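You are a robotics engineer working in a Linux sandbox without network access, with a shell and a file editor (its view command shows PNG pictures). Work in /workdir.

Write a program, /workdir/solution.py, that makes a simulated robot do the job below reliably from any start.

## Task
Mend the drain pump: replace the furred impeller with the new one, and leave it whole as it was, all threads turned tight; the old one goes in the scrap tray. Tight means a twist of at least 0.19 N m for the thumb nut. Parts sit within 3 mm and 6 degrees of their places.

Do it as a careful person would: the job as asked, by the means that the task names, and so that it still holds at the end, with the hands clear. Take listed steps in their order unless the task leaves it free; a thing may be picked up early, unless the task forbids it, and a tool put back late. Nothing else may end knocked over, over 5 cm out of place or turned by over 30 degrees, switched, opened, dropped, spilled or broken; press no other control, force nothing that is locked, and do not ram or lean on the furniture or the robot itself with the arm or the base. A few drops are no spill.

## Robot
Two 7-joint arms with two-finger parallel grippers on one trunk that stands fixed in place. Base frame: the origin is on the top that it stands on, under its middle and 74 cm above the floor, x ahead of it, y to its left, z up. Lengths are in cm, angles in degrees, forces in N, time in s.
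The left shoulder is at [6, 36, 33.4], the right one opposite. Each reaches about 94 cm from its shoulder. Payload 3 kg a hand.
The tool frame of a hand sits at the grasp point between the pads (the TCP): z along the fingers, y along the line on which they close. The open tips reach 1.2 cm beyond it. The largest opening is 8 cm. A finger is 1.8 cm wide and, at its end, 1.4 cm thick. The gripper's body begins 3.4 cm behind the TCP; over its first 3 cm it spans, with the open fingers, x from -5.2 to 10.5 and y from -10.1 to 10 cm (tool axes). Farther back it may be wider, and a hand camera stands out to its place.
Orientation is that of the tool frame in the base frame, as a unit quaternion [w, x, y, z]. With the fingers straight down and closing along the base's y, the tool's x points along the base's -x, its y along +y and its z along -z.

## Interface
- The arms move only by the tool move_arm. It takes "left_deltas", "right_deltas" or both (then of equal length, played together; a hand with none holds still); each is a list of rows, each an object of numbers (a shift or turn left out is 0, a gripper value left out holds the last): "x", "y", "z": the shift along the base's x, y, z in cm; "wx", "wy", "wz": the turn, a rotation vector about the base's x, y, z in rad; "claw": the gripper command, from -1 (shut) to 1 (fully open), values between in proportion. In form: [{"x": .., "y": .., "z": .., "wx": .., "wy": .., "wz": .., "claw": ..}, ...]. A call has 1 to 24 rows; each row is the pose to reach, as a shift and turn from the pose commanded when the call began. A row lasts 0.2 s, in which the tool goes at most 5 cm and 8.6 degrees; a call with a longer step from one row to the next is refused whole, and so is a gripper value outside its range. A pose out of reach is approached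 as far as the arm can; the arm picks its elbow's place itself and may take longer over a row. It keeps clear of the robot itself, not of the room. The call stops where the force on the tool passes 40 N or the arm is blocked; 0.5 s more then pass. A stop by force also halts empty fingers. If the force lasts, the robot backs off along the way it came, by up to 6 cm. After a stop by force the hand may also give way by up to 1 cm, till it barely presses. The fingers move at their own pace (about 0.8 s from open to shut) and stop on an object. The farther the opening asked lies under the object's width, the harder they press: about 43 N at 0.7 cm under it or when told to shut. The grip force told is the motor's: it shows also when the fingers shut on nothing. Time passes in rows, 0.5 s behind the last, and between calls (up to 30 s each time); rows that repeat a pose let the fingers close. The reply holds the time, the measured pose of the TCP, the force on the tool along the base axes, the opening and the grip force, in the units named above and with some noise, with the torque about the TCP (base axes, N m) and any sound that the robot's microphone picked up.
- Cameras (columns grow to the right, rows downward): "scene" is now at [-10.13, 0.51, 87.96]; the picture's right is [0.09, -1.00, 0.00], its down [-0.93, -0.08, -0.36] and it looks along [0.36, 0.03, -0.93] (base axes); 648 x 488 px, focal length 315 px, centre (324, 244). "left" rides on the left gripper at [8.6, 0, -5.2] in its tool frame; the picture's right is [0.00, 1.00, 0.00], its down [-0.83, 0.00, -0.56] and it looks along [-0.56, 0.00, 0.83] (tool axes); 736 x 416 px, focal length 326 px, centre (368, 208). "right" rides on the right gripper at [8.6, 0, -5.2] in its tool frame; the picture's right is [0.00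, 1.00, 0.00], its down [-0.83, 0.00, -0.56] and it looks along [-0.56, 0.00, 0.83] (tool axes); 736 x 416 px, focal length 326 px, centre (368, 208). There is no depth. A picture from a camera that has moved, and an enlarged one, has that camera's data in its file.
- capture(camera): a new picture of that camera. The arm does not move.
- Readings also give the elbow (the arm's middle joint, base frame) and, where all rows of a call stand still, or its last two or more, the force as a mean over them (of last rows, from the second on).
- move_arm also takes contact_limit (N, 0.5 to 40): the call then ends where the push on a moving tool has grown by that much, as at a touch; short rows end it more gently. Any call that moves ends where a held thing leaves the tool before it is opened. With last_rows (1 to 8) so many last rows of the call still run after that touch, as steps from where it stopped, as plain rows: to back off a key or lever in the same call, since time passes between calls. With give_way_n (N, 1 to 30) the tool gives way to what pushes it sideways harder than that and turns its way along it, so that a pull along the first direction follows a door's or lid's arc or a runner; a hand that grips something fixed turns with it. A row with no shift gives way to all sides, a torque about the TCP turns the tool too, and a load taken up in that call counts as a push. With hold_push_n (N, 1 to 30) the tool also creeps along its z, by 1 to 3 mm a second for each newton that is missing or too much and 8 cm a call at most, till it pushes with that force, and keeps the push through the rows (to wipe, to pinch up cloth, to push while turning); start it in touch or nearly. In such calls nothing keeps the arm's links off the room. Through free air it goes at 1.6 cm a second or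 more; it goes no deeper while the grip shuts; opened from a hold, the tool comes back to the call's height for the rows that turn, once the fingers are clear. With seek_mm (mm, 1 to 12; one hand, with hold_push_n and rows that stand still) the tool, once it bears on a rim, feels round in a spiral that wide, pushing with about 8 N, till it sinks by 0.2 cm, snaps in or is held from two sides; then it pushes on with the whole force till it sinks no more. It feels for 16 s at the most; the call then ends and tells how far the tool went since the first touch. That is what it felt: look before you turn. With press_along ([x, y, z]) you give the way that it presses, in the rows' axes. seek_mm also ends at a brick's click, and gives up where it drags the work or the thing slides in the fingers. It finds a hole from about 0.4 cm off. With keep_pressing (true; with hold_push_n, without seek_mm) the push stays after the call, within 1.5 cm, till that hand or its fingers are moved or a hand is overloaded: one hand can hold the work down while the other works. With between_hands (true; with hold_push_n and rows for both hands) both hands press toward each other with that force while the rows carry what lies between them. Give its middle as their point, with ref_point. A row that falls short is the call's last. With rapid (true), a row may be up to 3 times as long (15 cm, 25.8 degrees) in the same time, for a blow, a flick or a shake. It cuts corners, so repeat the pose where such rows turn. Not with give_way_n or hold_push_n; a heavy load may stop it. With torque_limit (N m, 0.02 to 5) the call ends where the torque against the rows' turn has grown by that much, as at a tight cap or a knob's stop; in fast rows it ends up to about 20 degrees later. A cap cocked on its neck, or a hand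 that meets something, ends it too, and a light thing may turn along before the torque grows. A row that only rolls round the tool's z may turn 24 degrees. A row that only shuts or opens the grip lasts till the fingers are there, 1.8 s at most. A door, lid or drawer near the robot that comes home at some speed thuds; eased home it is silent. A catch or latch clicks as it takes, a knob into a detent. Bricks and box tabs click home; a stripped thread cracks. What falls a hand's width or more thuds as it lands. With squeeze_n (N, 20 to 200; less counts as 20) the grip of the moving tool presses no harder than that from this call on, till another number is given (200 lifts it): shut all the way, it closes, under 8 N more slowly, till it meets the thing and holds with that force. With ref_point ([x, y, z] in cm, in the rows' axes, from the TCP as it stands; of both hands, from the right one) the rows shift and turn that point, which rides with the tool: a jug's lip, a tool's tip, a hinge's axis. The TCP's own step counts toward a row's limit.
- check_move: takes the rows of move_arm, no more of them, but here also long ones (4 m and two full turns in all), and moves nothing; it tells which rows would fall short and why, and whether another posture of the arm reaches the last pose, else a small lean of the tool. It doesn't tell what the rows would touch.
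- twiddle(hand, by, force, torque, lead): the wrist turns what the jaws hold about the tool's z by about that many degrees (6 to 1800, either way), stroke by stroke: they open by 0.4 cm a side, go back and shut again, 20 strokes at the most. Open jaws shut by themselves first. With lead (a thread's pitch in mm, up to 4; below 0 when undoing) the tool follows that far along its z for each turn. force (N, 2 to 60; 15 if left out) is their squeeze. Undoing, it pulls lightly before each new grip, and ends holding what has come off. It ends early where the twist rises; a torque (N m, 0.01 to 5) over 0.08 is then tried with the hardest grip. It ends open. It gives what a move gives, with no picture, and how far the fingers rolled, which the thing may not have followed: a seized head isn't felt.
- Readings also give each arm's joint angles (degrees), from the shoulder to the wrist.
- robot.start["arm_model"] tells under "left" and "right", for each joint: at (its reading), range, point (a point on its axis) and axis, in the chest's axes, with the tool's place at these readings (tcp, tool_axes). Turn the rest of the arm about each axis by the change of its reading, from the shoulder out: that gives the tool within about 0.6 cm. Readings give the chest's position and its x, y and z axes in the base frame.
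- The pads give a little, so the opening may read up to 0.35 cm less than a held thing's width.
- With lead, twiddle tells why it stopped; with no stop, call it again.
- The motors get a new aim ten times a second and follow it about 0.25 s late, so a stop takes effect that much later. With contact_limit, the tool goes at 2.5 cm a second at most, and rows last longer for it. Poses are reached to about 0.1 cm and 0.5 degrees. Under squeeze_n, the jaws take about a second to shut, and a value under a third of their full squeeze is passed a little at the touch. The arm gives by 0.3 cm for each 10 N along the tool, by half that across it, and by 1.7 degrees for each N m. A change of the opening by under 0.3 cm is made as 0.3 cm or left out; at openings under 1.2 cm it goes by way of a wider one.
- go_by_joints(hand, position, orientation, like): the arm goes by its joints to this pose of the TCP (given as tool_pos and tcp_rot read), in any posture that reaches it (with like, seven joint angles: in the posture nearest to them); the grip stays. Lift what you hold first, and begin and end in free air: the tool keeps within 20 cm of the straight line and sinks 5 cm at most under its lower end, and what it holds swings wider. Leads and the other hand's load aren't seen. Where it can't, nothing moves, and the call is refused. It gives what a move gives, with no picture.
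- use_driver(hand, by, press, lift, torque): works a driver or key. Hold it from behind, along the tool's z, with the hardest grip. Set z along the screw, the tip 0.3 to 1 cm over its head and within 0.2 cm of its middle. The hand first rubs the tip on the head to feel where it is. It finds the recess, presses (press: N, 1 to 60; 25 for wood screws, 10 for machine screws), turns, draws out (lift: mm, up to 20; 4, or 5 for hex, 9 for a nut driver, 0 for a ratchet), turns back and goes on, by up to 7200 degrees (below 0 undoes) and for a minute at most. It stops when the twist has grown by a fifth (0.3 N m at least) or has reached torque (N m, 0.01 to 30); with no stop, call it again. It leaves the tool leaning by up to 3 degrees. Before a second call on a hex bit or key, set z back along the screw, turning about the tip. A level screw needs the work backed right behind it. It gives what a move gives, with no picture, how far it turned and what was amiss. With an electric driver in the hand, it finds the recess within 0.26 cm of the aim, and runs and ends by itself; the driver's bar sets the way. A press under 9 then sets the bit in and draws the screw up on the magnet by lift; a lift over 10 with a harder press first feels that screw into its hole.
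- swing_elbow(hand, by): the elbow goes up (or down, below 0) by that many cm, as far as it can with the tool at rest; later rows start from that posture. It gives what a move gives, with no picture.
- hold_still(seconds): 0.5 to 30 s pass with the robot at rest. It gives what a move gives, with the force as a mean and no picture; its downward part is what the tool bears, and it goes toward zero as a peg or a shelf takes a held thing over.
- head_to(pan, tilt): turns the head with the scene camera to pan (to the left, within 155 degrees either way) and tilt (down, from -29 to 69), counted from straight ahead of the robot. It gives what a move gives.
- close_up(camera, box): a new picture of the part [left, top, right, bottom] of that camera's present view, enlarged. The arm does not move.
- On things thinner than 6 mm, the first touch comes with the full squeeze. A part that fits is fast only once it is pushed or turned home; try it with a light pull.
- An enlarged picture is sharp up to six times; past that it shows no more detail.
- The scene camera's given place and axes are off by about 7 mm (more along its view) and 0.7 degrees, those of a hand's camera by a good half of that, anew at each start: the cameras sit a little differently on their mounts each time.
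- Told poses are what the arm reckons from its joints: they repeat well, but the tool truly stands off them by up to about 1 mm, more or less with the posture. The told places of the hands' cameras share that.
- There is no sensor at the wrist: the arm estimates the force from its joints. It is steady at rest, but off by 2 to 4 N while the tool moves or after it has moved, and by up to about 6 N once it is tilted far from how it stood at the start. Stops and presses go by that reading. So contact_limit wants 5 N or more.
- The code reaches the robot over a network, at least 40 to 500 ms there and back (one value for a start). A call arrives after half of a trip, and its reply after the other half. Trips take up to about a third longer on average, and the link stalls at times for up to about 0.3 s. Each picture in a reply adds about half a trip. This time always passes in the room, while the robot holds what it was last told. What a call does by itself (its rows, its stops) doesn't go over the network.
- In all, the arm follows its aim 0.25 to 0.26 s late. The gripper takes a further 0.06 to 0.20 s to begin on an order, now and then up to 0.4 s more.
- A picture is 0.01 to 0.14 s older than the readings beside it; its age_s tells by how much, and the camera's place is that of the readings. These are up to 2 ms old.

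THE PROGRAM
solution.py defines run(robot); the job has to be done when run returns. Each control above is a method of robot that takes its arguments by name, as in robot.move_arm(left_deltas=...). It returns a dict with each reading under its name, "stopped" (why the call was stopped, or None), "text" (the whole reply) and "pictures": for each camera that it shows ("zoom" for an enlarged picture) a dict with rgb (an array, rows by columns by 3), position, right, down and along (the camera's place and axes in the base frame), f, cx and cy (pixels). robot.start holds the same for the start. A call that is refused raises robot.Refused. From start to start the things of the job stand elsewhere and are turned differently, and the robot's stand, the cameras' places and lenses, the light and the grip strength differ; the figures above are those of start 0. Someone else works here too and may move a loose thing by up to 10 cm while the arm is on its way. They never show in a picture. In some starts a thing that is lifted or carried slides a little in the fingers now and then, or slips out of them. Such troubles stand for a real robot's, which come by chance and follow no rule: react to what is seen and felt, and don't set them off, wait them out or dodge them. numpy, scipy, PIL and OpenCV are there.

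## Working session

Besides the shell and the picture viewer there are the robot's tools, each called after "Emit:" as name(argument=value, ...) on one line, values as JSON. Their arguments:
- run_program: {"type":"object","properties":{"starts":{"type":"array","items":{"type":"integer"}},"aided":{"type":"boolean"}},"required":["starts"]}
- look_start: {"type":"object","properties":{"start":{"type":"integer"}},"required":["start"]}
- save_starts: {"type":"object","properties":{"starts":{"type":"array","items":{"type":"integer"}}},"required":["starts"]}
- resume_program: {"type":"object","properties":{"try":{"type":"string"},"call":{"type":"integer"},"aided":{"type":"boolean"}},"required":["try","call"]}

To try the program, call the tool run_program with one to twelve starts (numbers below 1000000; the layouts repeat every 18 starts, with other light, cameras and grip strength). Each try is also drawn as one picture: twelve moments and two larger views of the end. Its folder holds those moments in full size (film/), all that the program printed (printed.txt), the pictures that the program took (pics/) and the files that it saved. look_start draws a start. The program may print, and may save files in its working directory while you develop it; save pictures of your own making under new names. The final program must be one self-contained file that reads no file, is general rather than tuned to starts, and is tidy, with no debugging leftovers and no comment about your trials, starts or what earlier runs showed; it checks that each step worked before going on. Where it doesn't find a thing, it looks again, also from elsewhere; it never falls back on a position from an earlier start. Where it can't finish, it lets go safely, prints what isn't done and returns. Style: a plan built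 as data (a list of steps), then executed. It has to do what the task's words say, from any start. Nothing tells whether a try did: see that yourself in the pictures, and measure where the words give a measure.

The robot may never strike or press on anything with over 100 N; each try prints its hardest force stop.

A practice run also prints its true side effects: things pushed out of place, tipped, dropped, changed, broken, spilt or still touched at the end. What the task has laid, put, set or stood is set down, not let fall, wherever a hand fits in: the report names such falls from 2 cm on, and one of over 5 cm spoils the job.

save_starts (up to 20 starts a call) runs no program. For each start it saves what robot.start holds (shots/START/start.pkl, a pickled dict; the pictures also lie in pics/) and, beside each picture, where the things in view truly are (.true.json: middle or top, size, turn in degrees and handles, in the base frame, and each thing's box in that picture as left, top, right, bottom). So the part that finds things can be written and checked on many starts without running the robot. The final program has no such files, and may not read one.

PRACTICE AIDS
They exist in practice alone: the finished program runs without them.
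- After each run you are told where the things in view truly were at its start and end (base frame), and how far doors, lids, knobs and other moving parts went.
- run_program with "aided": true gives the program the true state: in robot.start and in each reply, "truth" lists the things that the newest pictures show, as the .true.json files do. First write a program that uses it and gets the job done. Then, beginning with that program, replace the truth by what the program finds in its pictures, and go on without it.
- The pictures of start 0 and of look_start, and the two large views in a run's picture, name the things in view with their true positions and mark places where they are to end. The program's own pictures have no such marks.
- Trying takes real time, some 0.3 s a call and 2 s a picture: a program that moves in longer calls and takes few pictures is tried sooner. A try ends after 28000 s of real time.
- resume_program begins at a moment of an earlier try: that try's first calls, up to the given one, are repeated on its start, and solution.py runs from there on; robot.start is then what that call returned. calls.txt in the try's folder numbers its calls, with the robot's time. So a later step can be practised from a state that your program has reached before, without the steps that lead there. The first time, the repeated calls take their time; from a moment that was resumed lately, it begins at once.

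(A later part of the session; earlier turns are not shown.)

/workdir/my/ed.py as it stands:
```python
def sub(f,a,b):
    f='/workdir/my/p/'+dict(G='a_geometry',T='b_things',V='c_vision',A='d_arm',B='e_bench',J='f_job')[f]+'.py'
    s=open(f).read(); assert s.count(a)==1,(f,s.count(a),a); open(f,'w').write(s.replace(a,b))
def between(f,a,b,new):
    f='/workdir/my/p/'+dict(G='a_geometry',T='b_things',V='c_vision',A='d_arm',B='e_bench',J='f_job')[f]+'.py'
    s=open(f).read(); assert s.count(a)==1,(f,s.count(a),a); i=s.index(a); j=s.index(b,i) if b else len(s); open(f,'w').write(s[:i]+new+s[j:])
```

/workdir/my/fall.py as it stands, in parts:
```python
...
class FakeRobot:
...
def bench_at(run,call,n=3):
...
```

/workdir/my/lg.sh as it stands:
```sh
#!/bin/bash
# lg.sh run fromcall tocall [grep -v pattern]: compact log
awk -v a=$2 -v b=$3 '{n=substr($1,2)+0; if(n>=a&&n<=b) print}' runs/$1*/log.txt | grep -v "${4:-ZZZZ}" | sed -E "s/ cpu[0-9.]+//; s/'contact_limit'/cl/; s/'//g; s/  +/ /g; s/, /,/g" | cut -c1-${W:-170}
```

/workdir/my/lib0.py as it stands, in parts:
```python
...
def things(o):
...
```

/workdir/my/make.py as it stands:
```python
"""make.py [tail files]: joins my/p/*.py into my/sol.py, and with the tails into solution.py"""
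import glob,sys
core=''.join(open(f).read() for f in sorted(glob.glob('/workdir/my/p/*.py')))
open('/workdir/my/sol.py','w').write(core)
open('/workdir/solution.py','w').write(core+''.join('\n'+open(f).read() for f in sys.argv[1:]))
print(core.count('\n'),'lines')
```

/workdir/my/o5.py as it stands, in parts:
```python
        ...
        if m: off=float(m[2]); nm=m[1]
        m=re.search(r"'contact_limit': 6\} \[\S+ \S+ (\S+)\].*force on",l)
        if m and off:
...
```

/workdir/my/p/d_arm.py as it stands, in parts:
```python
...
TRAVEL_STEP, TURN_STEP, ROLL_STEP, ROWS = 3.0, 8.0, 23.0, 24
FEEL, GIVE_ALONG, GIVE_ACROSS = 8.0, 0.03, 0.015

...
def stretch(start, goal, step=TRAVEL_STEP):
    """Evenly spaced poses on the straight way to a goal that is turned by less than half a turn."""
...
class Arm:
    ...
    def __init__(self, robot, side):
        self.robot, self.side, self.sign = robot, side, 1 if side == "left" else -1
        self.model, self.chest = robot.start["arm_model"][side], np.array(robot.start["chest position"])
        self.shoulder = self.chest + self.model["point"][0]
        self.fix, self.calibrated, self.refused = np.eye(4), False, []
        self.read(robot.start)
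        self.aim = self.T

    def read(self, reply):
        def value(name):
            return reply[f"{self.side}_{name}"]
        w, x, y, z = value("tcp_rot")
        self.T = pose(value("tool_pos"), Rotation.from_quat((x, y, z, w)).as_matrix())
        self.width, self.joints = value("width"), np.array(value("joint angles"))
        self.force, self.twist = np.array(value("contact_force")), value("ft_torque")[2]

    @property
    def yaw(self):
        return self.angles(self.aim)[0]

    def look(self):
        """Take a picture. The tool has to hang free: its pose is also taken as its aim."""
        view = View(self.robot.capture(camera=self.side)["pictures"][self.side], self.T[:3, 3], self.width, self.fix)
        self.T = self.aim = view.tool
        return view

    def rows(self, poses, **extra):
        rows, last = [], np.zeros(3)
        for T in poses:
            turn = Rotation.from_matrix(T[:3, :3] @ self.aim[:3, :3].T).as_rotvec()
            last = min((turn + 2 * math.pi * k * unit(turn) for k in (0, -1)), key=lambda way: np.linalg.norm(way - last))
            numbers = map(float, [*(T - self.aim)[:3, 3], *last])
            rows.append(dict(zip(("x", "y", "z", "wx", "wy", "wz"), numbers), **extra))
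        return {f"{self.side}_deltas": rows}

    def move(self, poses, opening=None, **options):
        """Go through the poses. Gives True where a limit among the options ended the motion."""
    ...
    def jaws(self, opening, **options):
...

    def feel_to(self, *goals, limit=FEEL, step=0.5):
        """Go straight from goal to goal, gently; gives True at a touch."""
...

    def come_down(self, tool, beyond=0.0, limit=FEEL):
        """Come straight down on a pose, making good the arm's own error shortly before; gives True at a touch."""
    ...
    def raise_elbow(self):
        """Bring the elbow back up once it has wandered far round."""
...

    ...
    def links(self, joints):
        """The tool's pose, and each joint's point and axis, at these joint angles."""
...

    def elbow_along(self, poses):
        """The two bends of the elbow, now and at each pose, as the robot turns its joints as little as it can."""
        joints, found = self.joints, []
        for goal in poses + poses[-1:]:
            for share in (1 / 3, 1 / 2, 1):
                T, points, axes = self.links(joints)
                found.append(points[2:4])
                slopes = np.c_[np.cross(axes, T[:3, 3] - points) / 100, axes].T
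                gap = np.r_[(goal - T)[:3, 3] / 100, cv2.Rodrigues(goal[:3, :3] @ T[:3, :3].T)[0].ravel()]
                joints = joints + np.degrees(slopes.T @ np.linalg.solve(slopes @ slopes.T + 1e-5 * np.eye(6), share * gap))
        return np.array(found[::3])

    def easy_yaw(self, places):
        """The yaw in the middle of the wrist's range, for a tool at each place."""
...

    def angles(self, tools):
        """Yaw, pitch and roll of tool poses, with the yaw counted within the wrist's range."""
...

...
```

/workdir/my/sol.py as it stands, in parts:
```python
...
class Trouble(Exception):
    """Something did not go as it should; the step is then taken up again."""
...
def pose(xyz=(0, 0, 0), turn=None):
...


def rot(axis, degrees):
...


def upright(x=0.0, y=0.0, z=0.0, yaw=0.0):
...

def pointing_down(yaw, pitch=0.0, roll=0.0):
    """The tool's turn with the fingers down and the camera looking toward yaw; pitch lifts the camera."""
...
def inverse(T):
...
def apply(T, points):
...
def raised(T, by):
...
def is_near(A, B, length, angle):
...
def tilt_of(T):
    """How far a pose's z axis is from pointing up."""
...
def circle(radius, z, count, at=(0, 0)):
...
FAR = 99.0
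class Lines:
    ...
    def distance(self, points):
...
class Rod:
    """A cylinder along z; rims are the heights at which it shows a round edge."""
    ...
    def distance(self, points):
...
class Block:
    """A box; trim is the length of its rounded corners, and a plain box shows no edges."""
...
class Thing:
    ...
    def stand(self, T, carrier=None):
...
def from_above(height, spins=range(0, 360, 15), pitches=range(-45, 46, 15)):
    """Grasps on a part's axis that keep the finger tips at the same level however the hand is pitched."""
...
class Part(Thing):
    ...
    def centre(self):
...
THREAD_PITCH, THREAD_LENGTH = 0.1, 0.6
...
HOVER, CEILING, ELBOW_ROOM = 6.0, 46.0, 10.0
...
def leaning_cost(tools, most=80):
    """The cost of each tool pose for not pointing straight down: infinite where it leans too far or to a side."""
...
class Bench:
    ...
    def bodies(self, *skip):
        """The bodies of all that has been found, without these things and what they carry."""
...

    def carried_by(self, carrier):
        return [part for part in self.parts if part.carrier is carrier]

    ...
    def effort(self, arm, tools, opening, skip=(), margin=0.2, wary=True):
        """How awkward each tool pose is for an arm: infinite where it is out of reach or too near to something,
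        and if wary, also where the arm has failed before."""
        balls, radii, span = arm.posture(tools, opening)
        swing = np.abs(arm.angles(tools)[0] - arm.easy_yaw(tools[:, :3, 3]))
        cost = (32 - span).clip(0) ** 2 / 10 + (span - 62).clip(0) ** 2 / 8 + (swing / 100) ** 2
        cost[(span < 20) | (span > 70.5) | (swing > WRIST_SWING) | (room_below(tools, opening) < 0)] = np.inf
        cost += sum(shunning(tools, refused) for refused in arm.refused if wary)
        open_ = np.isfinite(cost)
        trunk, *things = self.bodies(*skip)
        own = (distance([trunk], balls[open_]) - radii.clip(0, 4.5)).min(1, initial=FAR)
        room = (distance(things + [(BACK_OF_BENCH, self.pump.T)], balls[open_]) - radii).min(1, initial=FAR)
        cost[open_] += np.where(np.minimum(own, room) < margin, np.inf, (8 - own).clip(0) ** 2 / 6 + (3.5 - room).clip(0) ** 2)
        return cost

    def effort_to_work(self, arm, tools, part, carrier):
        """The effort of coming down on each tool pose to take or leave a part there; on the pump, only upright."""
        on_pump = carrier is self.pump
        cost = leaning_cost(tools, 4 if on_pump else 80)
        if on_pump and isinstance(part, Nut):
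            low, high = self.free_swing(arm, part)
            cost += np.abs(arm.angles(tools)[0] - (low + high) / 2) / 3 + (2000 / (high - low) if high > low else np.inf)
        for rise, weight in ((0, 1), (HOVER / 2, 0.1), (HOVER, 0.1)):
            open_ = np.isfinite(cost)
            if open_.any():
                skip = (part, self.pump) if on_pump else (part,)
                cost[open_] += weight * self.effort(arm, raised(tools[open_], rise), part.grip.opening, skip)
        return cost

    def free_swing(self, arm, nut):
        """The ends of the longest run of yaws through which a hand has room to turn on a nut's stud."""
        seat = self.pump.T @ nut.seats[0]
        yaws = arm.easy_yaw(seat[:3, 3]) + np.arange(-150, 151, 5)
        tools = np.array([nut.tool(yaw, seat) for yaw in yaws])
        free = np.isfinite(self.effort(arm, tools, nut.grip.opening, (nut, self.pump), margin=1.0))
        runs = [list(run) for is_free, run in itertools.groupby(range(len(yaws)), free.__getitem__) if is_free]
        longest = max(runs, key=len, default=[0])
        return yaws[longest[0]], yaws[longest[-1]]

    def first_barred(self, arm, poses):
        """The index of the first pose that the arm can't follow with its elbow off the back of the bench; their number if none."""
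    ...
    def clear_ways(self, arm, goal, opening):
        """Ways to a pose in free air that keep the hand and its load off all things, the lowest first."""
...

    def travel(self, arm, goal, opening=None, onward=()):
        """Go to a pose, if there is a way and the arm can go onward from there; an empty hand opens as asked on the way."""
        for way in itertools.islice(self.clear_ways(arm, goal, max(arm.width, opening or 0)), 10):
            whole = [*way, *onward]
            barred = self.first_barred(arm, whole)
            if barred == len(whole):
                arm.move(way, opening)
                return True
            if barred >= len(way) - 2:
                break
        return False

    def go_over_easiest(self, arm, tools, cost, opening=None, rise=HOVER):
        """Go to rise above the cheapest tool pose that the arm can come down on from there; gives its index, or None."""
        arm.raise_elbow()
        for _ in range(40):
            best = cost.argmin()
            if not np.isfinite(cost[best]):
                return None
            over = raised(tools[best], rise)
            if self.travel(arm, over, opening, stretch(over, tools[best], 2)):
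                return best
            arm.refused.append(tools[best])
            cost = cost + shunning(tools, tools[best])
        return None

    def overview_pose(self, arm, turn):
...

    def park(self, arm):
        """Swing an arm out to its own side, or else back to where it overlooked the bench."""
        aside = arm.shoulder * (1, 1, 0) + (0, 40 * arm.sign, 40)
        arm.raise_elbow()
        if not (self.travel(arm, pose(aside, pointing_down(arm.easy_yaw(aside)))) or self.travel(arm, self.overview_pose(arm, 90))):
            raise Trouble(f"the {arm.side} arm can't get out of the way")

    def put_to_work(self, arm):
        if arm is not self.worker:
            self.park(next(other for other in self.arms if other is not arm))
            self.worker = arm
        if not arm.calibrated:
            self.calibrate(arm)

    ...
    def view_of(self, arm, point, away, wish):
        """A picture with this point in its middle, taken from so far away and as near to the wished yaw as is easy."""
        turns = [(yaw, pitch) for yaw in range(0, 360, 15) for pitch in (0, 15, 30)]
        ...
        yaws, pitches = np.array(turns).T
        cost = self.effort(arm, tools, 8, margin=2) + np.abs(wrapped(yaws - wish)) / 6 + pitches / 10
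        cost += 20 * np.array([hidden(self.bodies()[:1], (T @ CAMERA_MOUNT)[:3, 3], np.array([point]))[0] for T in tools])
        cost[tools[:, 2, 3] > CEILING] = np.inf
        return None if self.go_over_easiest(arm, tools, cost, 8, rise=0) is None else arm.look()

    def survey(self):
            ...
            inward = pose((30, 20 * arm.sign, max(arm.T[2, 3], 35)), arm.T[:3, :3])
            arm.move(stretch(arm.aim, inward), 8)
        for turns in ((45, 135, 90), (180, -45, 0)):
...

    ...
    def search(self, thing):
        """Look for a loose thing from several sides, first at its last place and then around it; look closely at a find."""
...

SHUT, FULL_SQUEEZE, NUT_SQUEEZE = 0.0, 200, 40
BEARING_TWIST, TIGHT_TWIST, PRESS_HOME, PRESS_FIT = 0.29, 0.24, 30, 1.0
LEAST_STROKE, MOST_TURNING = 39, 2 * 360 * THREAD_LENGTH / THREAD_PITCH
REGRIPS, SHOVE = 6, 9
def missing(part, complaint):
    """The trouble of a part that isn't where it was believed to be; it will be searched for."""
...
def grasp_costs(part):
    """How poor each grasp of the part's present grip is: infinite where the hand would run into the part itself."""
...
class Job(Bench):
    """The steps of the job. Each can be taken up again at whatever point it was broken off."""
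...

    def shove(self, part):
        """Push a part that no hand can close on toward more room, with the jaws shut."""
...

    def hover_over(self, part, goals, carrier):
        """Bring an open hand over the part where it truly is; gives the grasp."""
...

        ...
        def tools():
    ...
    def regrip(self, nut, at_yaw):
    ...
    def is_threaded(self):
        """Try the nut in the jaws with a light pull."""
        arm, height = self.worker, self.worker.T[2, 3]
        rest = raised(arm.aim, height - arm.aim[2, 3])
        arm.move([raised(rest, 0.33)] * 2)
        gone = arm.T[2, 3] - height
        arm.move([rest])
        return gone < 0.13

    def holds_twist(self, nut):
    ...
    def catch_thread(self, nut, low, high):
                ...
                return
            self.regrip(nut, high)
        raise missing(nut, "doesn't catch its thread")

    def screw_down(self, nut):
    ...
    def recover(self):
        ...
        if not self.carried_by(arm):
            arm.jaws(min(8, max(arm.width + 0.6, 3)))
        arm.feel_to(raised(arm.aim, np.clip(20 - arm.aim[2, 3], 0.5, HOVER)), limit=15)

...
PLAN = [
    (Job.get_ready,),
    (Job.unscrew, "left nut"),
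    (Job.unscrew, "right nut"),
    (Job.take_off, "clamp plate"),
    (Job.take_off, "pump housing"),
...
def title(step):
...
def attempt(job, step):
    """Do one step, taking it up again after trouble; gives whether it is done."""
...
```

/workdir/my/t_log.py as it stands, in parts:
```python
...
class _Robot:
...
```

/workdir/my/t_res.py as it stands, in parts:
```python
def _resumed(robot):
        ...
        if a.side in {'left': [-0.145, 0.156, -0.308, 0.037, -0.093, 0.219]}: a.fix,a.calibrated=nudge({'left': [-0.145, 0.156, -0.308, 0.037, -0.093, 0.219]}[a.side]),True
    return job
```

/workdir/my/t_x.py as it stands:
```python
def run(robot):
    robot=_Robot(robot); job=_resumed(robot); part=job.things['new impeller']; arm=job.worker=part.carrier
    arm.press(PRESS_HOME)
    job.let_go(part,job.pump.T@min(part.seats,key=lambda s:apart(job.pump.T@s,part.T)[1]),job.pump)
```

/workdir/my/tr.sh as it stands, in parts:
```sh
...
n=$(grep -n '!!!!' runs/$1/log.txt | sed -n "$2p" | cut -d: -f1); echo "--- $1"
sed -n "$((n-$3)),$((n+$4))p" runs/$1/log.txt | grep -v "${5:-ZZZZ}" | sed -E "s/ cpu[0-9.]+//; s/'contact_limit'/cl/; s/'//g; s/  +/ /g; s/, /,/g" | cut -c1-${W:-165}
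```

View /workdir/my/v.png

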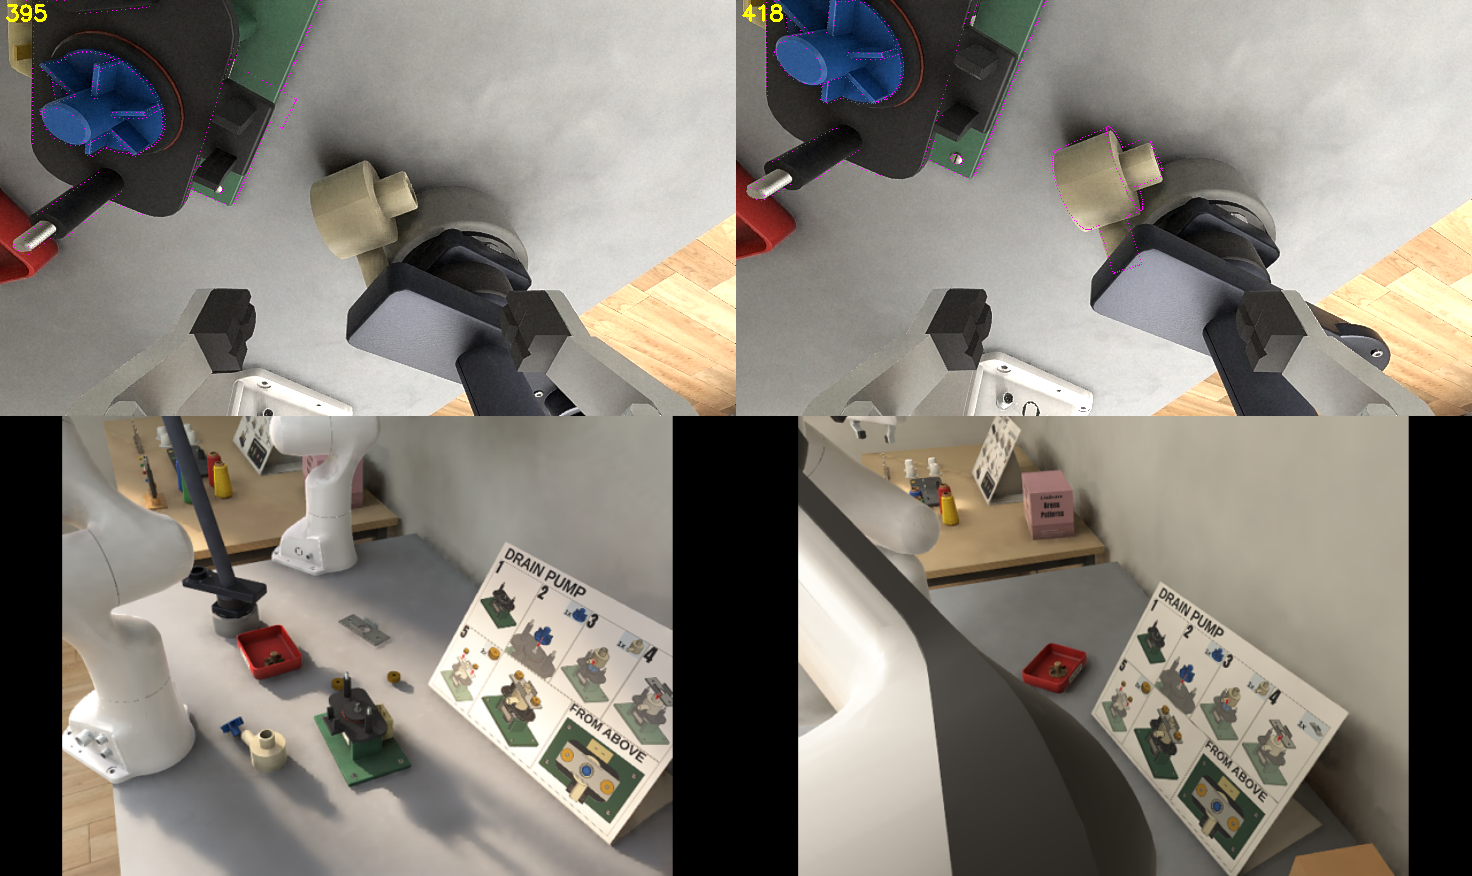

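```bash
cd /workdir && cat > /tmp/e.py <<'E'
import sys; sys.path.insert(0,'/workdir/my')
from ed import *
between('J',"    def shove(self, part):","    def hover_over",'''    def shoves(self, arm, part):
        """Pushes with shut jaws that give a part more room: the tool poses at their starts and ends, and their costs."""
        hull, lengths = apply(part.T, part.hull), np.arange(1, SHOVE + 1)
        hands = np.array(from_above(max(0, hull[:, 2].min()) + 1.4, pitches=range(-75, 76, 15)))
        starts, ways, gains = [], [], []
        for way in circle(1, 0, 16):
            gaps = distance(self.bodies(part), hull + (0, 0, 0.65) + lengths[:, None, None] * way).min(1)
            side = np.cross(way, (0, 0, 1))
            along, across = ((hull - part.centre) @ axis for axis in (way, side))
            for off in (0, 0.6 * across.min(), 0.6 * across.max()):
                behind = part.centre * (1, 1, 0) + off * side + (along[np.abs(across - off) < 1.8].min() - 2.2) * way
                starts.append(pose(behind) @ hands)
                ways.append(way)
                gains.append(np.where(np.minimum.accumulate(gaps) > 0, gaps.clip(0, 8) + lengths / 2 - 2 * (off != 0), -np.inf))
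        starts, ways, gains = np.vstack(starts), np.repeat(ways, len(hands), axis=0), np.repeat(gains, len(hands), axis=0)

        def pushed(length):
            ends = starts.copy()
            ends[:, :3, 3] += np.reshape(length, (-1, 1)) * ways
            return ends
        cost, totals = np.where(np.isfinite(gains[:, 2]), leaning_cost(starts), np.inf), np.full(gains.shape, np.inf)
        for rise in (0, HOVER / 2, HOVER):
            cost = self.add_effort(cost, 0.1, arm, raised(starts, rise), SHUT)
        for length in lengths[2::2]:
            cost = self.add_effort(cost, 0.1, arm, pushed(length), SHUT, [part])
            totals[:, length - 1] = cost - 5 * gains[:, length - 1]
        return starts, pushed(lengths[totals.argmin(1)]), totals.min(1)

    def shove(self, part):
        """Push a part that no hand can close on, and find it again."""
        for arm in sorted(self.arms, key=lambda arm: arm is not self.worker):
            starts, ends, cost = self.shoves(arm, part)
            if np.isfinite(cost).any():
                self.put_to_work(arm)
                best = self.go_over_easiest(arm, starts, cost, SHUT)
                if best is not None:
                    arm.refused.append(starts[best])
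                    if not arm.come_down(starts[best]):
                        arm.feel_to(ends[best], limit=10)
                    arm.feel_to(starts[best], raised(starts[best], HOVER), limit=15)
                    part.lost = True
                    self.search(part)
                    return
        raise missing(part, "is out of the hands' reach")

''')
between('B',"    def effort_to_work(self, arm, tools, part, carrier):","    def free_swing",'''    def add_effort(self, cost, weight, arm, tools, *details):
        """The costs with the weighted effort of the tool poses added; it is worked out only where they are finite."""
        cost, open_ = cost.copy(), np.isfinite(cost)
        if open_.any():
            cost[open_] += weight * self.effort(arm, tools[open_], *details)
        return cost

    def effort_to_work(self, arm, tools, part, carrier):
        """The effort of coming down on each tool pose to take or leave a part there; on the pump, only upright."""
        on_pump = carrier is self.pump
        cost, skip = leaning_cost(tools, 4 if on_pump else 80), (part, self.pump) if on_pump else (part,)
        if on_pump and isinstance(part, Nut):
            low, high = self.free_swing(arm, part)
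            cost += np.abs(arm.angles(tools)[0] - (low + high) / 2) / 3 + (2000 / (high - low) if high > low else np.inf)
        for rise, weight in ((0, 1), (HOVER / 2, 0.1), (HOVER, 0.1)):
            cost = self.add_effort(cost, weight, arm, raised(tools, rise), part.grip.opening, skip)
        return cost

''')
between('B',"    def park(self, arm):","    def put_to_work",'''    def park(self, arm):
        """Swing an arm out to its own side, or else back to where it overlooked the bench."""
        asides = [arm.shoulder * (1, 1, 0) + rot("z", turn * arm.sign) @ (44, 0, 38) for turn in (60, 90)]
        places = [pose(aside, pointing_down(arm.easy_yaw(aside))) for aside in asides] + [self.overview_pose(arm, 90)]
        arm.raise_elbow()
        if not any(self.travel(arm, place) for place in places):
            raise Trouble(f"the {arm.side} arm can't get out of the way")

''')
sub('J','''        """Try the nut in the jaws with a light pull."""
        arm, height = self.worker, self.worker.T[2, 3]
        rest = raised(arm.aim, height - arm.aim[2, 3])
        arm.move([raised(rest, 0.33)] * 2)
        gone = arm.T[2, 3] - height
        arm.move([rest])
        return gone < 0.13
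''','''        """Try the nut in the jaws with a light pull; one that is free stays lifted."""
        arm, height = self.worker, self.worker.T[2, 3]
        rest = raised(arm.aim, height - arm.aim[2, 3])
        arm.move([raised(rest, TRIAL_LIFT)] * 2)
        threaded = arm.T[2, 3] - height < 0.4 * TRIAL_LIFT
        if threaded:
            arm.move([rest])
        return threaded
''')
sub('J','''                return
            self.regrip(nut, high)
        raise missing(nut, "doesn't catch its thread")''','''                return
            arm.feel_to(raised(arm.aim, -TRIAL_LIFT), step=0.05)
            self.regrip(nut, high)
        raise missing(nut, "doesn't catch its thread")''')
sub('J',"LEAST_STROKE, MOST_TURNING = 39, 2 * 360 * THREAD_LENGTH / THREAD_PITCH","LEAST_STROKE, MOST_TURNING, TRIAL_LIFT = 39, 2 * 360 * THREAD_LENGTH / THREAD_PITCH, 0.33")
E
python3 /tmp/e.py; python3 my/make.py; cat > my/reach.py <<'E'
"""reach.py run:call:part[:n] : can the fallen part (or n random falls) be grasped or shoved, by the model"""
from fall import *
def can_grasp(job,part):
    best=np.inf
    for part.grip in part.grips:
        own=grasp_costs(part); o=np.isfinite(own)
        if o.any():
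            for arm in job.arms: best=min(best,(own[o]+job.effort_to_work(arm,part.T@part.grip.grasps[o],part,None)).min())
        if np.isfinite(best): break
    return best
def can_shove(job,part):
    out=[]
    for arm in job.arms:
        s,e,c=job.shoves(arm,part); k=c.argmin()
        if np.isfinite(c[k]): out.append((arm.side[0],int(np.isfinite(c).sum()),round(c[k]),np.round(arm.angles(s[k])).tolist(),s[k][:2,3].round().tolist(),(e[k]-s[k])[:2,3].round(1).tolist()))
    return out
LIES={'nut':(0,90,180),'clamp':(0,180),'pump':(0,90,90,128),'imp':(0,129)}
if __name__=='__main__':
  for a in sys.argv[1:]:
    run,call,name,*n=a.split(':'); job,S=bench_at(run,int(call),1); part=[p for p in job.parts if p.name.startswith(name)][0]
    if not n:
        t=time.time(); print(a,part.centre.round(1),can_grasp(job,part),can_shove(job,part),round(time.time()-t)); continue
    rng=np.random.default_rng(1); res=[0,0,0]; lies=[v for k,v in LIES.items() if k in part.name][0] if 'imp' not in part.name else LIES['imp']
    while sum(res)<int(n[0]):
        turn=rot('ZYZ',(rng.uniform(0,360),rng.choice(lies),rng.choice([90,270,180]))); az=rng.uniform(0,6.28); far=rng.uniform(7,25); last=None
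        for r in np.arange(4,far,0.5):
            T=pose(job.pump.T[:3,3]*(1,1,0)+(r*math.cos(az),r*math.sin(az),-(part.hull@turn[2]).min()),turn); h=apply(T,part.hull)
            if distance(job.bodies(part),h).min()>0.02: last=T
            elif last is not None: break
        if last is None: continue
        part.stand(last); g=can_grasp(job,part)
        k=0 if np.isfinite(g) else 1 if can_shove(job,part) else 2; res[k]+=1
        if k==2: print('   stuck',part.centre.round(1),round(float(tilt_of(last))))
    print(a,'grasp/shove/stuck',res,flush=True)
E
python3 my/reach.py 034_start6:418:pump 034_start2:420:new
```

```text
1673 lines
034_start6:418:pump [ 7.3 -0.2  3.7] inf [] 2
034_start2:420:new [ 32.6 -21.4   0.9] inf [] 1
```

```bash
cd /workdir && python3 my/reach.py 034_start2:490:new; cat > /tmp/u.py <<'E'
import sys; sys.path.insert(0,'/workdir/my')
from reach import *
job,S=bench_at('034_start6',418,1); part=job.things['pump housing']; hull=apply(part.T,part.hull)
print({n:t.T[:3,3].round().tolist() for n,t in job.things.items()})
for way in circle(1,0,16):
    print(way[:2].round(1),distance(job.bodies(part),hull+(0,0,0.65)+np.arange(0,10)[:,None,None]*way).min(1).round(1))
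E
python3 /tmp/u.py
```

```text
034_start2:490:new [ 17.6 -28.6   1.5] 85.44403892902804 [('l', 115, -27, [-150.0, -0.0, 0.0], [17.0, -24.0], [1.4, -6.9]), ('r', 21, -4, [75.0, 45.0, 0.0], [18.0, -24.0], [-0.6, -2.9])] 2
{'pump': [21.0, -3.0, 0.0], 'scrap tray': [35.0, 19.0, 0.0], 'leaflet': [52.0, -16.0, 0.0], 'left nut': [30.0, -18.0, -0.0], 'right nut': [24.0, -24.0, -0.0], 'clamp plate': [33.0, -30.0, -0.0], 'pump housing': [10.0, 1.0, 3.0], 'furred impeller': [35.0, 18.0, 0.0], 'new impeller': [21.0, -3.0, 8.0]}
[1.  0.2] [0.4 0.6 0.6 0.6 1.  0.6 0.2 0.  0.  0. ]
[0.8 0.6] [0.4 0.6 0.7 1.1 1.5 1.1 0.6 0.2 0.1 0.2]
[0.6 0.8] [0.4 0.7 1.1 1.8 2.4 2.2 1.7 1.4 1.2 1.2]
[0.2 1. ] [0.4 0.6 1.  1.4 1.6 2.  2.5 3.1 3.7 4.3]
[-0.2  1. ] [0.4 0.3 0.3 0.2 0.  0.1 0.4 0.8 1.4 2. ]
[-0.6  0.8] [0.4 0.  0.  0.  0.  0.  0.  0.  0.  0. ]
[-0.8  0.6] [0.4 0.  0.  0.  0.  0.  0.  0.  0.  0. ]
[-1.   0.2] [0.4 0.  0.  0.  0.  0.  0.  0.  0.  0. ]
[-1.  -0.2] [0.4 0.  0.  0.  0.  0.  0.  0.  0.  0. ]
[-0.8 -0.6] [0.4 0.  0.  0.  0.  0.  0.  0.  0.  0. ]
[-0.6 -0.8] [0.4 0.  0.  0.  0.  0.  0.  0.  0.  0.2]
[-0.2 -1. ] [0.4 0.1 0.  0.  0.  0.1 0.1 0.6 1.  1.7]
[ 0.2 -1. ] [0.4 0.2 0.2 0.4 0.6 0.7 1.  1.7 2.5 3.1]
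[ 0.6 -0.8] [0.4 0.6 0.6 0.6 0.6 0.6 1.  0.8 0.7 0.6]
[ 0.8 -0.6] [0.4 0.6 0.6 0.6 0.7 0.7 0.1 0.1 0.  0. ]
[ 1.  -0.2] [0.4 0.6 0.6 0.6 1.  0.6 0.2 0.  0.  0. ]
```

```bash
cd /workdir && cat > /tmp/e.py <<'E'
import sys; sys.path.insert(0,'/workdir/my')
from ed import *
sub('J','''    def shoves(self, arm, part):
        """Pushes with shut jaws that give a part more room: the tool poses at their starts and ends, and their costs."""
        hull, lengths = apply(part.T, part.hull), np.arange(1, SHOVE + 1)
        hands = np.array(from_above(max(0, hull[:, 2].min()) + 1.4, pitches=range(-75, 76, 15)))
''','''    def shoves(self, arm, part):
        """Pushes with one finger of the open hand that give a part more room: their first and last tool poses, and their costs."""
        hull, lengths = apply(part.T, part.hull), np.arange(1, SHOVE + 1)
        hands = np.array([T @ pose((0, side * (WIDE / 2 + 0.7), 0)) for side in (-1, 1)
                          for T in from_above(max(0, hull[:, 2].min()) + 1.4, pitches=range(-75, 76, 15))])
''')
sub('J',".min() - 2.2) * way",".min() - 1.6) * way")
sub('J',"raised(starts, rise), SHUT)","raised(starts, rise), WIDE)")
sub('J',"pushed(length), SHUT, [part])","pushed(length), WIDE, [part])")
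sub('J',"self.go_over_easiest(arm, starts, cost, SHUT)","self.go_over_easiest(arm, starts, cost, WIDE)")
sub('A',"FEEL, GIVE_ALONG","SHUT, WIDE = 0.0, 8.0\nFEEL, GIVE_ALONG")
sub('J',"SHUT, FULL_SQUEEZE, NUT_SQUEEZE = 0.0, 200, 40","FULL_SQUEEZE, NUT_SQUEEZE = 200, 40")
sub('B',"self.effort(arm, tools, 8, margin=2)","self.effort(arm, tools, WIDE, margin=2)")
sub('B',"self.go_over_easiest(arm, tools, cost, 8, rise=0)","self.go_over_easiest(arm, tools, cost, WIDE, rise=0)")
sub('B',"arm.move(stretch(arm.aim, inward), 8)","arm.move(stretch(arm.aim, inward), WIDE)")
sub('J',"arm.jaws(min(8, max(arm.width + 0.6, 3)))","arm.jaws(np.clip(arm.width + 0.6, 3, WIDE))")
E
python3 /tmp/e.py; python3 my/make.py; python3 my/reach.py 034_start6:418:pump 034_start2:490:new; (python3 my/reach.py 034_start6:380:pump:40 034_start6:380:new:40 034_start2:345:pump:30 > /tmp/r1 &  python3 my/reach.py 034_start5:420:pump:30 034_start5:420:left:30 034_start0:400:pump:30 034_start0:400:clamp:30 > /tmp/r2; wait); cat /tmp/r1 /tmp/r2
```

```text
1675 lines
034_start6:418:pump [ 7.3 -0.2  3.7] inf [('l', 3, 3, [-15.0, 30.0, 0.0], [7.0, -10.0], [-0.6, 2.9]), ('r', 4, 5, [45.0, 45.0, 0.0], [3.0, 9.0], [0.6, -2.9])] 3
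034_start2:490:new [ 17.6 -28.6   1.5] 85.44403892902804 [('l', 429, -40, [-180.0, -0.0, 0.0], [17.0, -27.0], [1.4, 6.9]), ('r', 27, -13, [0.0, 45.0, 0.0], [16.0, -27.0], [1.4, 6.9])] 3
034_start6:380:pump:40 grasp/shove/stuck [35, 5, 0]
   stuck [ 6.5 -1.6  0.9] 0
   stuck [13.9 -0.8  1.7] 129
034_start6:380:new:40 grasp/shove/stuck [29, 9, 2]
034_start2:345:pump:30 grasp/shove/stuck [27, 3, 0]
034_start5:420:pump:30 grasp/shove/stuck [27, 3, 0]
034_start5:420:left:30 grasp/shove/stuck [21, 9, 0]
034_start0:400:pump:30 grasp/shove/stuck [25, 5, 0]
   stuck [36.8 -3.5  1.2] 180
   stuck [36.5 13.9  1.2] 180
034_start0:400:clamp:30 grasp/shove/stuck [22, 6, 2]
```

```bash
cd /workdir && cat > /tmp/e.py <<'E'
import sys; sys.path.insert(0,'/workdir/my')
from ed import *
between('B',"    def travel(self, arm, goal, opening=None, onward=()):","    def go_over_easiest",'''    def travel(self, arm, goal, opening=None, onward=()):
        """Go to a pose, if there is a way and the arm can go onward from there; an empty hand opens as asked on the way.
        An arm that is hemmed in first backs out the way it came."""
        for way in itertools.islice(self.clear_ways(arm, goal, max(arm.width, opening or 0)), 10):
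            whole = [*way, *onward]
            barred = self.first_barred(arm, whole)
            if barred == len(whole):
                arm.trail = [arm.aim, *way]
                arm.move(way, opening)
                return True
            if barred >= len(way) - 2:
                break
            if barred < 5 and arm.trail and is_near(arm.aim, arm.trail[-1], 2, 10):
                back, arm.trail = arm.trail[::-1][:8], []
                arm.feel_to(*back)
                return self.travel(arm, goal, opening, onward)
        return False

''')
sub('A',"self.fix, self.calibrated, self.refused = np.eye(4), False, []","self.fix, self.calibrated, self.refused, self.trail = np.eye(4), False, [], []")
s=open('/workdir/my/mkresume.py').read()
s=s.replace("    return job\n","""    b0=job.bareness
    job.bareness=lambda views,places,radius: b0(views,places,radius) if views else 1.0*np.all(np.abs(apply(inverse(job.pump.T),places)[:,:2])<(30,55),axis=1)
    return job
def _finish(robot,side,name,step,last=99):
    robot=_Robot(robot); job=_resumed(robot); job.worker=[a for a in job.arms if a.side==side][0]
    if name: job.things[name].lost=True
    for s in PLAN[step:last]:
        if not attempt(job,s): print('FAILED',title(s)); return
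    print('done')
""")
open('/workdir/my/mkresume.py','w').write(s)
E
python3 /tmp/e.py; python3 my/mkresume.py 034_start6 418; echo "def run(robot): _finish(robot,'right','pump housing',9,10)" > my/t_x.py; python3 my/make.py my/t_log.py my/t_res.py my/t_x.py; W=100 my/lg.sh 034_start6 417 418 "best_fit"
```

```text
1681 lines
[417 846s] mv l 16 [9.01,-2.77,15.92] F [0.5,1.0,-0.3] Tz 0.14 w 8.0 g 0.0 j [91,-8,-6,-153] e 66 
[418 846s] pic
[418 846s] true pump housing [6.7,-0.3,3.9] in tool [-3.27 0.86 12.02] 143.0 90
[418 846s] see_fallen pump housing reach3 0.84 (9.52 1.18 2.73 y-39.2 l87.8) TRUE [([6.7,-0.3,3.9],1
[418 846s] note_lie pump housing (9.52 1.18 2.73 y-39.2 l87.8) on None
[418 846s] ==== seat pump housing
[418 846s] go_over pump housing False
[418 846s] SHOVE pump housing (9.52 1.18 2.73 y-39.2 l87.8)
[418 846s] !!!! TROUBLE the pump housing is out of the hands reach
```

Emit:
resume_program(try="034_start6", call=418, aided=true)

```text
start 6: the program ran to its end; ended at 1877 s after 763 calls; force stops 4, the hardest at 62 N; side effects: pressed on the robot itself with the arm or base; picture: runs/035_start6/film.png
truly, at the start (base frame, cm): new impeller middle [19.6, 28.1, 1.3], turned -154.0 degrees; pump housing middle [19.4, -3.0, 9.9], turned -90.0 degrees; clamp plate middle [21.0, -3.0, 11.6], turned -90.0 degrees; thumb nut middle [21.0, 1.6, 11.8], turned -90.0 degrees; thumb nut middle [21.0, -7.6, 11.8], turned -90.0 degrees; scrap tray top [34.7, 18.6, 0.4], turned 46.0 degrees; drain pump leaflet middle [51.2, -16.0, 13.3], turned -79.0 degrees
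truly, at the end (base frame, cm): new impeller middle [21.0, -3.0, 9.0], turned 150.0 degrees; pump housing middle [6.3, 1.4, 2.5], turned -36.0 degrees; clamp plate middle [33.0, -30.0, 0.9], turned -120.0 degrees; thumb nut middle [30.0, -18.0, 0.7], turned -154.0 degrees; thumb nut middle [24.0, -24.0, 0.7], turned -175.0 degrees; drain pump leaflet middle [51.2, -16.0, 13.3], turned -79.0 degrees; scrap tray middle [34.7, 18.6, 1.5], turned 46.0 degrees
seat pump housing: the right arm was stopped: stopped in row 21 (left hand): the force on the tool passed its limit at 53 N (the readings are from after the stop) (hand on the other arm); the commanded pose is now the measured one
seat pump housing: the right arm was stopped: stopped in row 13 (left hand): the force on the tool passed its limit at 62 N (the readings are from after the stop) (hand on the other arm); the commanded pose is now the measured one
seat pump housing: the right arm was stopped: stopped in row 14 (left hand): the force on the tool passed its limit at 57 N (the readings are from after the stop) (hand on the other arm); the commanded pose is now the measured one
seat pump housing: the right arm was stopped: stopped in row 13 (left hand): the arm was blocked (hand on the other arm); the commanded pose is now the measured one
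seat pump housing: the right arm was stopped: stopped in row 9 (right hand): the force on the tool passed its limit at 44 N (the readings are from after the stop) (hand on the other arm); the commanded pose is now the measured one
seat pump housing: the pump housing can't be found
seat pump housing: the right arm was stopped: stopped in row 12 (right hand): the arm was blocked; the commanded pose is now the measured one
FAILED seat pump housing
```

```bash
cd /workdir && cat > /tmp/e.py <<'E'
import sys; sys.path.insert(0,'/workdir/my')
from ed import *
sub('A',"    def elbow_along(self, poses):",'''    @property
    def bodies(self):
        """The hand, the upper arm and the forearm as they stand now."""
        points = self.links(self.joints)[1]
        found = [([Block((-5.2, 10.5), (-10.1, 10), (-11, 1.2)), Rod(6, -31, -11)], self.T)]
        for start, end in (points[[1, 2]], points[[3, 5]]):
            turn = Rotation.align_vectors([end - start], [(0, 0, 1)])[0].as_matrix()
            found.append(([Rod(6, -5, np.linalg.norm(end - start) + 5)], pose(start, turn)))
        return found

    def elbow_along(self, poses):''')
sub('B','''        own = (distance([trunk], balls[open_]) - radii.clip(0, 4.5)).min(1, initial=FAR)
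''','''        robot = [trunk, *(self.other(arm).bodies if arm is self.worker else ())]
        own = (distance(robot, balls[open_]) - radii.clip(0, 4.5)).min(1, initial=FAR)
''')
sub('B','''    def carried_by(self, carrier):''','''    def other(self, arm):
        return self.arms[1 - self.arms.index(arm)]

    def carried_by(self, carrier):''')
sub('B',"self.park(next(other for other in self.arms if other is not arm))","self.park(self.other(arm))")
E
python3 /tmp/e.py; python3 my/make.py; python3 - <<'E'
import sys; sys.path.insert(0,'/workdir/my')
from fall import *
job=Job(FakeRobot()); a=job.arms[0]; print(a.links(a.joints)[1].round(1)); print([b[1][:3,3].round() for b in a.bodies])
E
echo "def run(robot): _finish(robot,'left','pump housing',9,10)" > my/t_x.py; python3 my/make.py my/t_log.py my/t_res.py my/t_x.py
```

```text
1695 lines
[[  6.   36.   33.4]
 [  6.   36.   33.4]
 [-11.1  36.9  60. ]
 [ -4.2  35.9  64.4]
 [ 34.6  31.3  61. ]
 [ 34.6  31.3  61. ]
 [ 43.4  30.3  50.3]]
[array([43., 30., 40.]), array([ 6., 36., 33.]), array([-4., 36., 64.])]
1695 lines
```

Emit:
resume_program(try="034_start6", call=418, aided=true)

```text
start 6: the program ran to its end; ended at 2097 s after 772 calls; force stops 0; side effects: none; picture: runs/036_start6/film.png
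truly, at the start (base frame, cm): new impeller middle [19.6, 28.1, 1.3], turned -154.0 degrees; pump housing middle [19.4, -3.0, 9.9], turned -90.0 degrees; clamp plate middle [21.0, -3.0, 11.6], turned -90.0 degrees; thumb nut middle [21.0, 1.6, 11.8], turned -90.0 degrees; thumb nut middle [21.0, -7.6, 11.8], turned -90.0 degrees; scrap tray top [34.7, 18.6, 0.4], turned 46.0 degrees; drain pump leaflet middle [51.2, -16.0, 13.3], turned -79.0 degrees
truly, at the end (base frame, cm): new impeller middle [21.0, -3.0, 9.0], turned 150.0 degrees; pump housing middle [8.2, -2.9, 2.5], turned -57.0 degrees; clamp plate middle [33.0, -30.0, 0.9], turned -120.0 degrees; thumb nut middle [30.0, -18.0, 0.7], turned -154.0 degrees; thumb nut middle [24.0, -24.0, 0.7], turned -175.0 degrees; furred impeller middle [35.2, 18.2, 1.7], turned 16.0 degrees; scrap tray top [34.7, 18.6, 0.4], turned 46.0 degrees; scrap tray middle [34.7, 18.6, 1.5], turned 46.0 degrees; drain pump leaflet middle [51.2, -16.0, 13.3], turned -79.0 degrees
seat pump housing: the right arm was stopped: out of reach
seat pump housing: the left arm was stopped: out of reach
seat pump housing: the pump housing is out of the hands' reach
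seat pump housing: the pump housing is out of the hands' reach
seat pump housing: the pump housing is out of the hands' reach
seat pump housing: the pump housing is out of the hands' reach
seat pump housing: the pump housing is out of the hands' reach
FAILED seat pump housing
```

```bash
cd /workdir && grep -v "best_fit\| pic\|sweep\|true \|see_loose .* False\| ck \|see_fallen.*reach15" runs/036_start6/log.txt | grep -v " mv . [0-9]* \[" | head -40 | sed -E "s/ cpu[0-9.]+//; s/'contact_limit'/cl/; s/'//g; s/  +/ /g; s/, /,/g" | cut -c1-200; grep " ck " runs/036_start6/log.txt | sed -E 's/.*ck (left|right).*\(row [0-9]+: ([^;]*);.*/\1 \2/' | sort | uniq -c
```

```text
[3 853s] mv l 16 [11.26,2.8,23.2] F [0.3,0.9,-1.0] Tz 0.09 w 8.0 g 0.0 j [72,-24,14,-46] e 66 
[6 858s] mv l 18 [12.24,0.38,23.07] F [1.3,0.2,-0.6] Tz 0.15 w 8.0 g 0.0 j [55,-14,14,36] e 66 
[9 865s] mv l 24 [13.14,-4.36,22.09] F [0.4,1.0,0.0] Tz 0.08 w 8.0 g 0.0 j [76,-15,6,-107] e 66 
[10 868s] mv l 7 [13.28,-5.63,21.77] F [0.5,0.7,0.6] Tz 0.05 w 8.0 g 0.0 j [83,-11,-3,-159] e 66 
[13 903s] mv l 16 [9.57,2.52,15.95] F [1.7,1.1,-1.1] Tz 0.02 w 8.0 g 0.0 j [73,-17,13,-56] e 66 
[16 906s] mv l 4 [8.88,3.01,15.94] F [-0.1,0.6,-0.3] Tz 0.15 w 8.0 g 0.1 j [71,-18,16,-42] e 66 
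[19 911s] mv l 17 [8.87,-2.64,15.98] F [-0.3,1.5,-0.1] Tz 0.22 w 8.0 g 0.0 j [85,-8,1,-154] e 66 
[20 911s] see_fallen pump housing reach3 0.80 (9.38 2.62 2.72 y-36.4 l88.3) TRUE [([6.4,1.2,2.5],-36.0,90)]
[20 911s] note_lie pump housing (9.38 2.62 2.72 y-36.4 l88.3) on None
[20 911s] ==== seat pump housing
[20 911s] go_over pump housing False
[20 911s] SHOVE pump housing (9.38 2.62 2.72 y-36.4 l88.3)
[22 939s] mv l 24 [47.79,37.75,29.33] F [0.2,0.5,-1.0] Tz 0.03 w 8.0 g 0.1 j [26,-22,-27,-79] e 65 
[23 943s] mv l 16 [27.96,74.08,38.02] F [0.7,0.7,-0.3] Tz 0.17 w 8.0 g 0.0 j [-14,-28,-40,-29] e 64 
[25 950s] mv r 24 [48.47,-41.43,27.05] F [1.1,-1.9,1.2] Tz -0.07 w 8.0 g 0.0 j [-12,-4,5,-2] e 65 
[26 957s] mv r 24 [14.57,9.07,13.55] F [1.7,-1.0,-0.1] Tz -0.07 w 8.0 g 0.1 j [32,28,41,34] e 58 
[27 959s] mv r 6 [2.15,10.16,11.14] F [1.9,-1.5,-0.4] Tz -0.06 w 8.0 g 0.1 j [42,34,44,40] e 56 [right hand out of reach,approached as far as the arm can: row 5 (row 5: the arm would meet the other ar
[27 959s] !!!! TROUBLE the right arm was stopped: out of reach
[28 960s] mv r 1 [2.19,10.17,11.15] F [1.88,-1.57,-0.36] Tz -0.07 w 8.0 g 0.1 j [42,34,44,40] e 56 
[29 961s] mv r 12 {cl: 15} [2.17,10.19,11.24] F [1.6,-1.6,-0.7] Tz -0.08 w 8.0 g 0.0 j [42,34,44,40] e 56 [right hand out of reach,approached as far as the arm can: row 1 (row 1: the arm would meet th
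[29 961s] ==== seat pump housing
[29 961s] go_over pump housing False
[29 961s] SHOVE pump housing (9.38 2.62 2.72 y-36.4 l88.3)
[32 967s] mv r 4 [2.74,10.05,7.68] F [1.5,-0.6,-0.3] Tz 0.09 w 8.0 g 0.0 j [48,37,37,36] e 55 
[33 969s] mv r 7 {cl: 8.0} [2.78,10.11,4.37] F [1.2,-1.7,0.2] Tz -0.06 w 8.0 g 0.0 j [49,42,35,36] e 53 
[34 973s] mv r 15 {cl: 8.0} [2.68,10.03,1.76] F [1.3,-1.6,-1.1] Tz -0.08 w 8.0 g 0.1 j [51,45,34,36] e 51 
[35 976s] mv r 10 {cl: 10} [5.5,5.9,1.69] F [0.6,-0.9,-1.0] Tz -0.03 w 8.0 g 0.0 j [46,41,33,32] e 53 
[36 981s] mv r 22 {cl: 15} [2.74,10.0,7.76] F [0.4,-1.7,-1.0] Tz -0.22 w 8.0 g 0.0 j [48,37,37,36] e 55 
[38 986s] mv r 11 {cl: 8.0} [2.16,10.19,11.27] F [1.0,-1.5,-0.5] Tz -0.24 w 8.0 g 0.1 j [27,48,60,53] e 52 
[210 1069s] mv r 8 [11.79,3.9,23.13] F [0.5,-0.7,0.7] Tz -0.11 w 8.0 g 0.0 j [-24,26,99,52] e 63 
[214 1078s] mv r 24 [11.4,8.75,22.09] F [1.0,0.2,-0.1] Tz 0.0 w 8.0 g 0.1 j [-20,30,104,-91] e 62 
[215 1080s] mv r 7 [11.38,10.05,21.8] F [1.1,-2.7,1.0] Tz 0.07 w 8.0 g 0.0 j [-11,42,96,-136] e 58 
[219 1089s] mv r 24 [11.86,5.07,22.8] F [2.0,-0.8,-0.7] Tz -0.08 w 8.0 g 0.1 j [-50,2,132,5] e 65 
[220 1092s] mv r 9 [12.02,3.32,23.11] F [0.5,-1.1,-0.4] Tz -0.21 w 8.0 g 0.0 j [-60,12,132,47] e 66 
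[224 1129s] mv r 20 [10.08,-3.58,14.67] F [0.6,-1.5,1.9] Tz 0.01 w 8.0 g 0.0 j [-51,23,124,-27] e 64 
[228 1136s] mv r 16 [9.5,1.69,14.54] F [-0.3,-1.0,1.4] Tz 0.06 w 8.0 g 0.1 j [-38,13,118,-138] e 65 
[232 1145s] mv r 24 [8.33,-0.28,35.56] F [0.2,-1.7,1.0] Tz 0.02 w 8.0 g 0.1 j [-51,36,145,-1] e 63 
[233 1149s] mv r 15 [7.79,-1.17,15.02] F [-0.4,-0.3,1.0] Tz 0.19 w 8.0 g 0.1 j [-46,12,128,39] e 65 
[234 1149s] see_fallen pump housing reach3 0.83 (10.37 -0.70 2.82 y-50.5 l89.8) TRUE [([7.1,-1.3,2.5],-51.0,90)]
[234 1149s] note_lie pump housing (10.37 -0.70 2.82 y-50.5 l89.8) on None
      7 left the arm would meet the other arm
    323 left the arm would meet the robot's body
    171 right the arm would meet the other arm
```

```bash
cd /workdir && python3 my/mkresume.py 034_start2 354; echo "def run(robot): _finish(robot,'left','new impeller',8,9)" > my/t_x.py; python3 - <<'E'
s=open('/workdir/my/t_res.py').read()
s=s.replace("    if name: job.things[name].lost=True\n","    job.park(job.other(job.worker)); job.things[name].stand(upright(17.5,-28.5)); job.things[name].lost=True\n")
open('/workdir/my/t_res.py','w').write(s)
E
python3 my/make.py my/t_log.py my/t_res.py my/t_x.py; W=100 my/lg.sh 034_start2 353 353 "best_fit"
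```

```text
1695 lines
[353 860s] mv l 7 [38.14,-26.81,21.76] F [0.6,0.8,-0.2] Tz 0.0 w 7.99 g 0.0 j [31,42,42,-146] e 53 
```

Emit:
resume_program(try="034_start2", call=354, aided=true)

```text
start 2: the program ran to its end; ended at 1340 s after 557 calls; force stops 0; side effects: none; picture: runs/037_start2/film.png
truly, at the start (base frame, cm): new impeller middle [23.9, -19.5, 1.3], turned 52.0 degrees; pump housing middle [37.0, -23.8, 9.9], turned -45.0 degrees; clamp plate middle [38.2, -22.6, 11.6], turned -45.0 degrees; thumb nut middle [34.9, -19.4, 11.8], turned -45.0 degrees; thumb nut middle [41.4, -25.9, 11.8], turned -45.0 degrees; drain pump leaflet middle [67.6, -7.8, 13.3], turned -35.0 degrees
truly, at the end (base frame, cm): new impeller middle [17.2, -32.6, 1.3], turned -140.0 degrees; pump housing middle [24.8, -30.9, 2.9], turned -119.0 degrees; clamp plate middle [26.5, 9.1, 0.9], turned 154.0 degrees; thumb nut middle [38.3, -4.6, 0.7], turned 178.0 degrees; thumb nut middle [29.2, -10.6, 0.7], turned -58.0 degrees; furred impeller middle [14.7, -9.0, 1.7], turned -100.0 degrees; scrap tray top [12.5, -7.4, 0.4], turned -42.0 degrees; scrap tray middle [12.5, -7.4, 1.5], turned -42.0 degrees
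press on new impeller: the left arm was stopped: out of reach
press on new impeller: the left arm was stopped: out of reach
press on new impeller: the left arm was stopped: out of reach
press on new impeller: the left arm was stopped: out of reach
press on new impeller: the left arm can't get out of the way
press on new impeller: the left arm can't get out of the way
press on new impeller: the left arm can't get out of the way
FAILED press on new impeller
```

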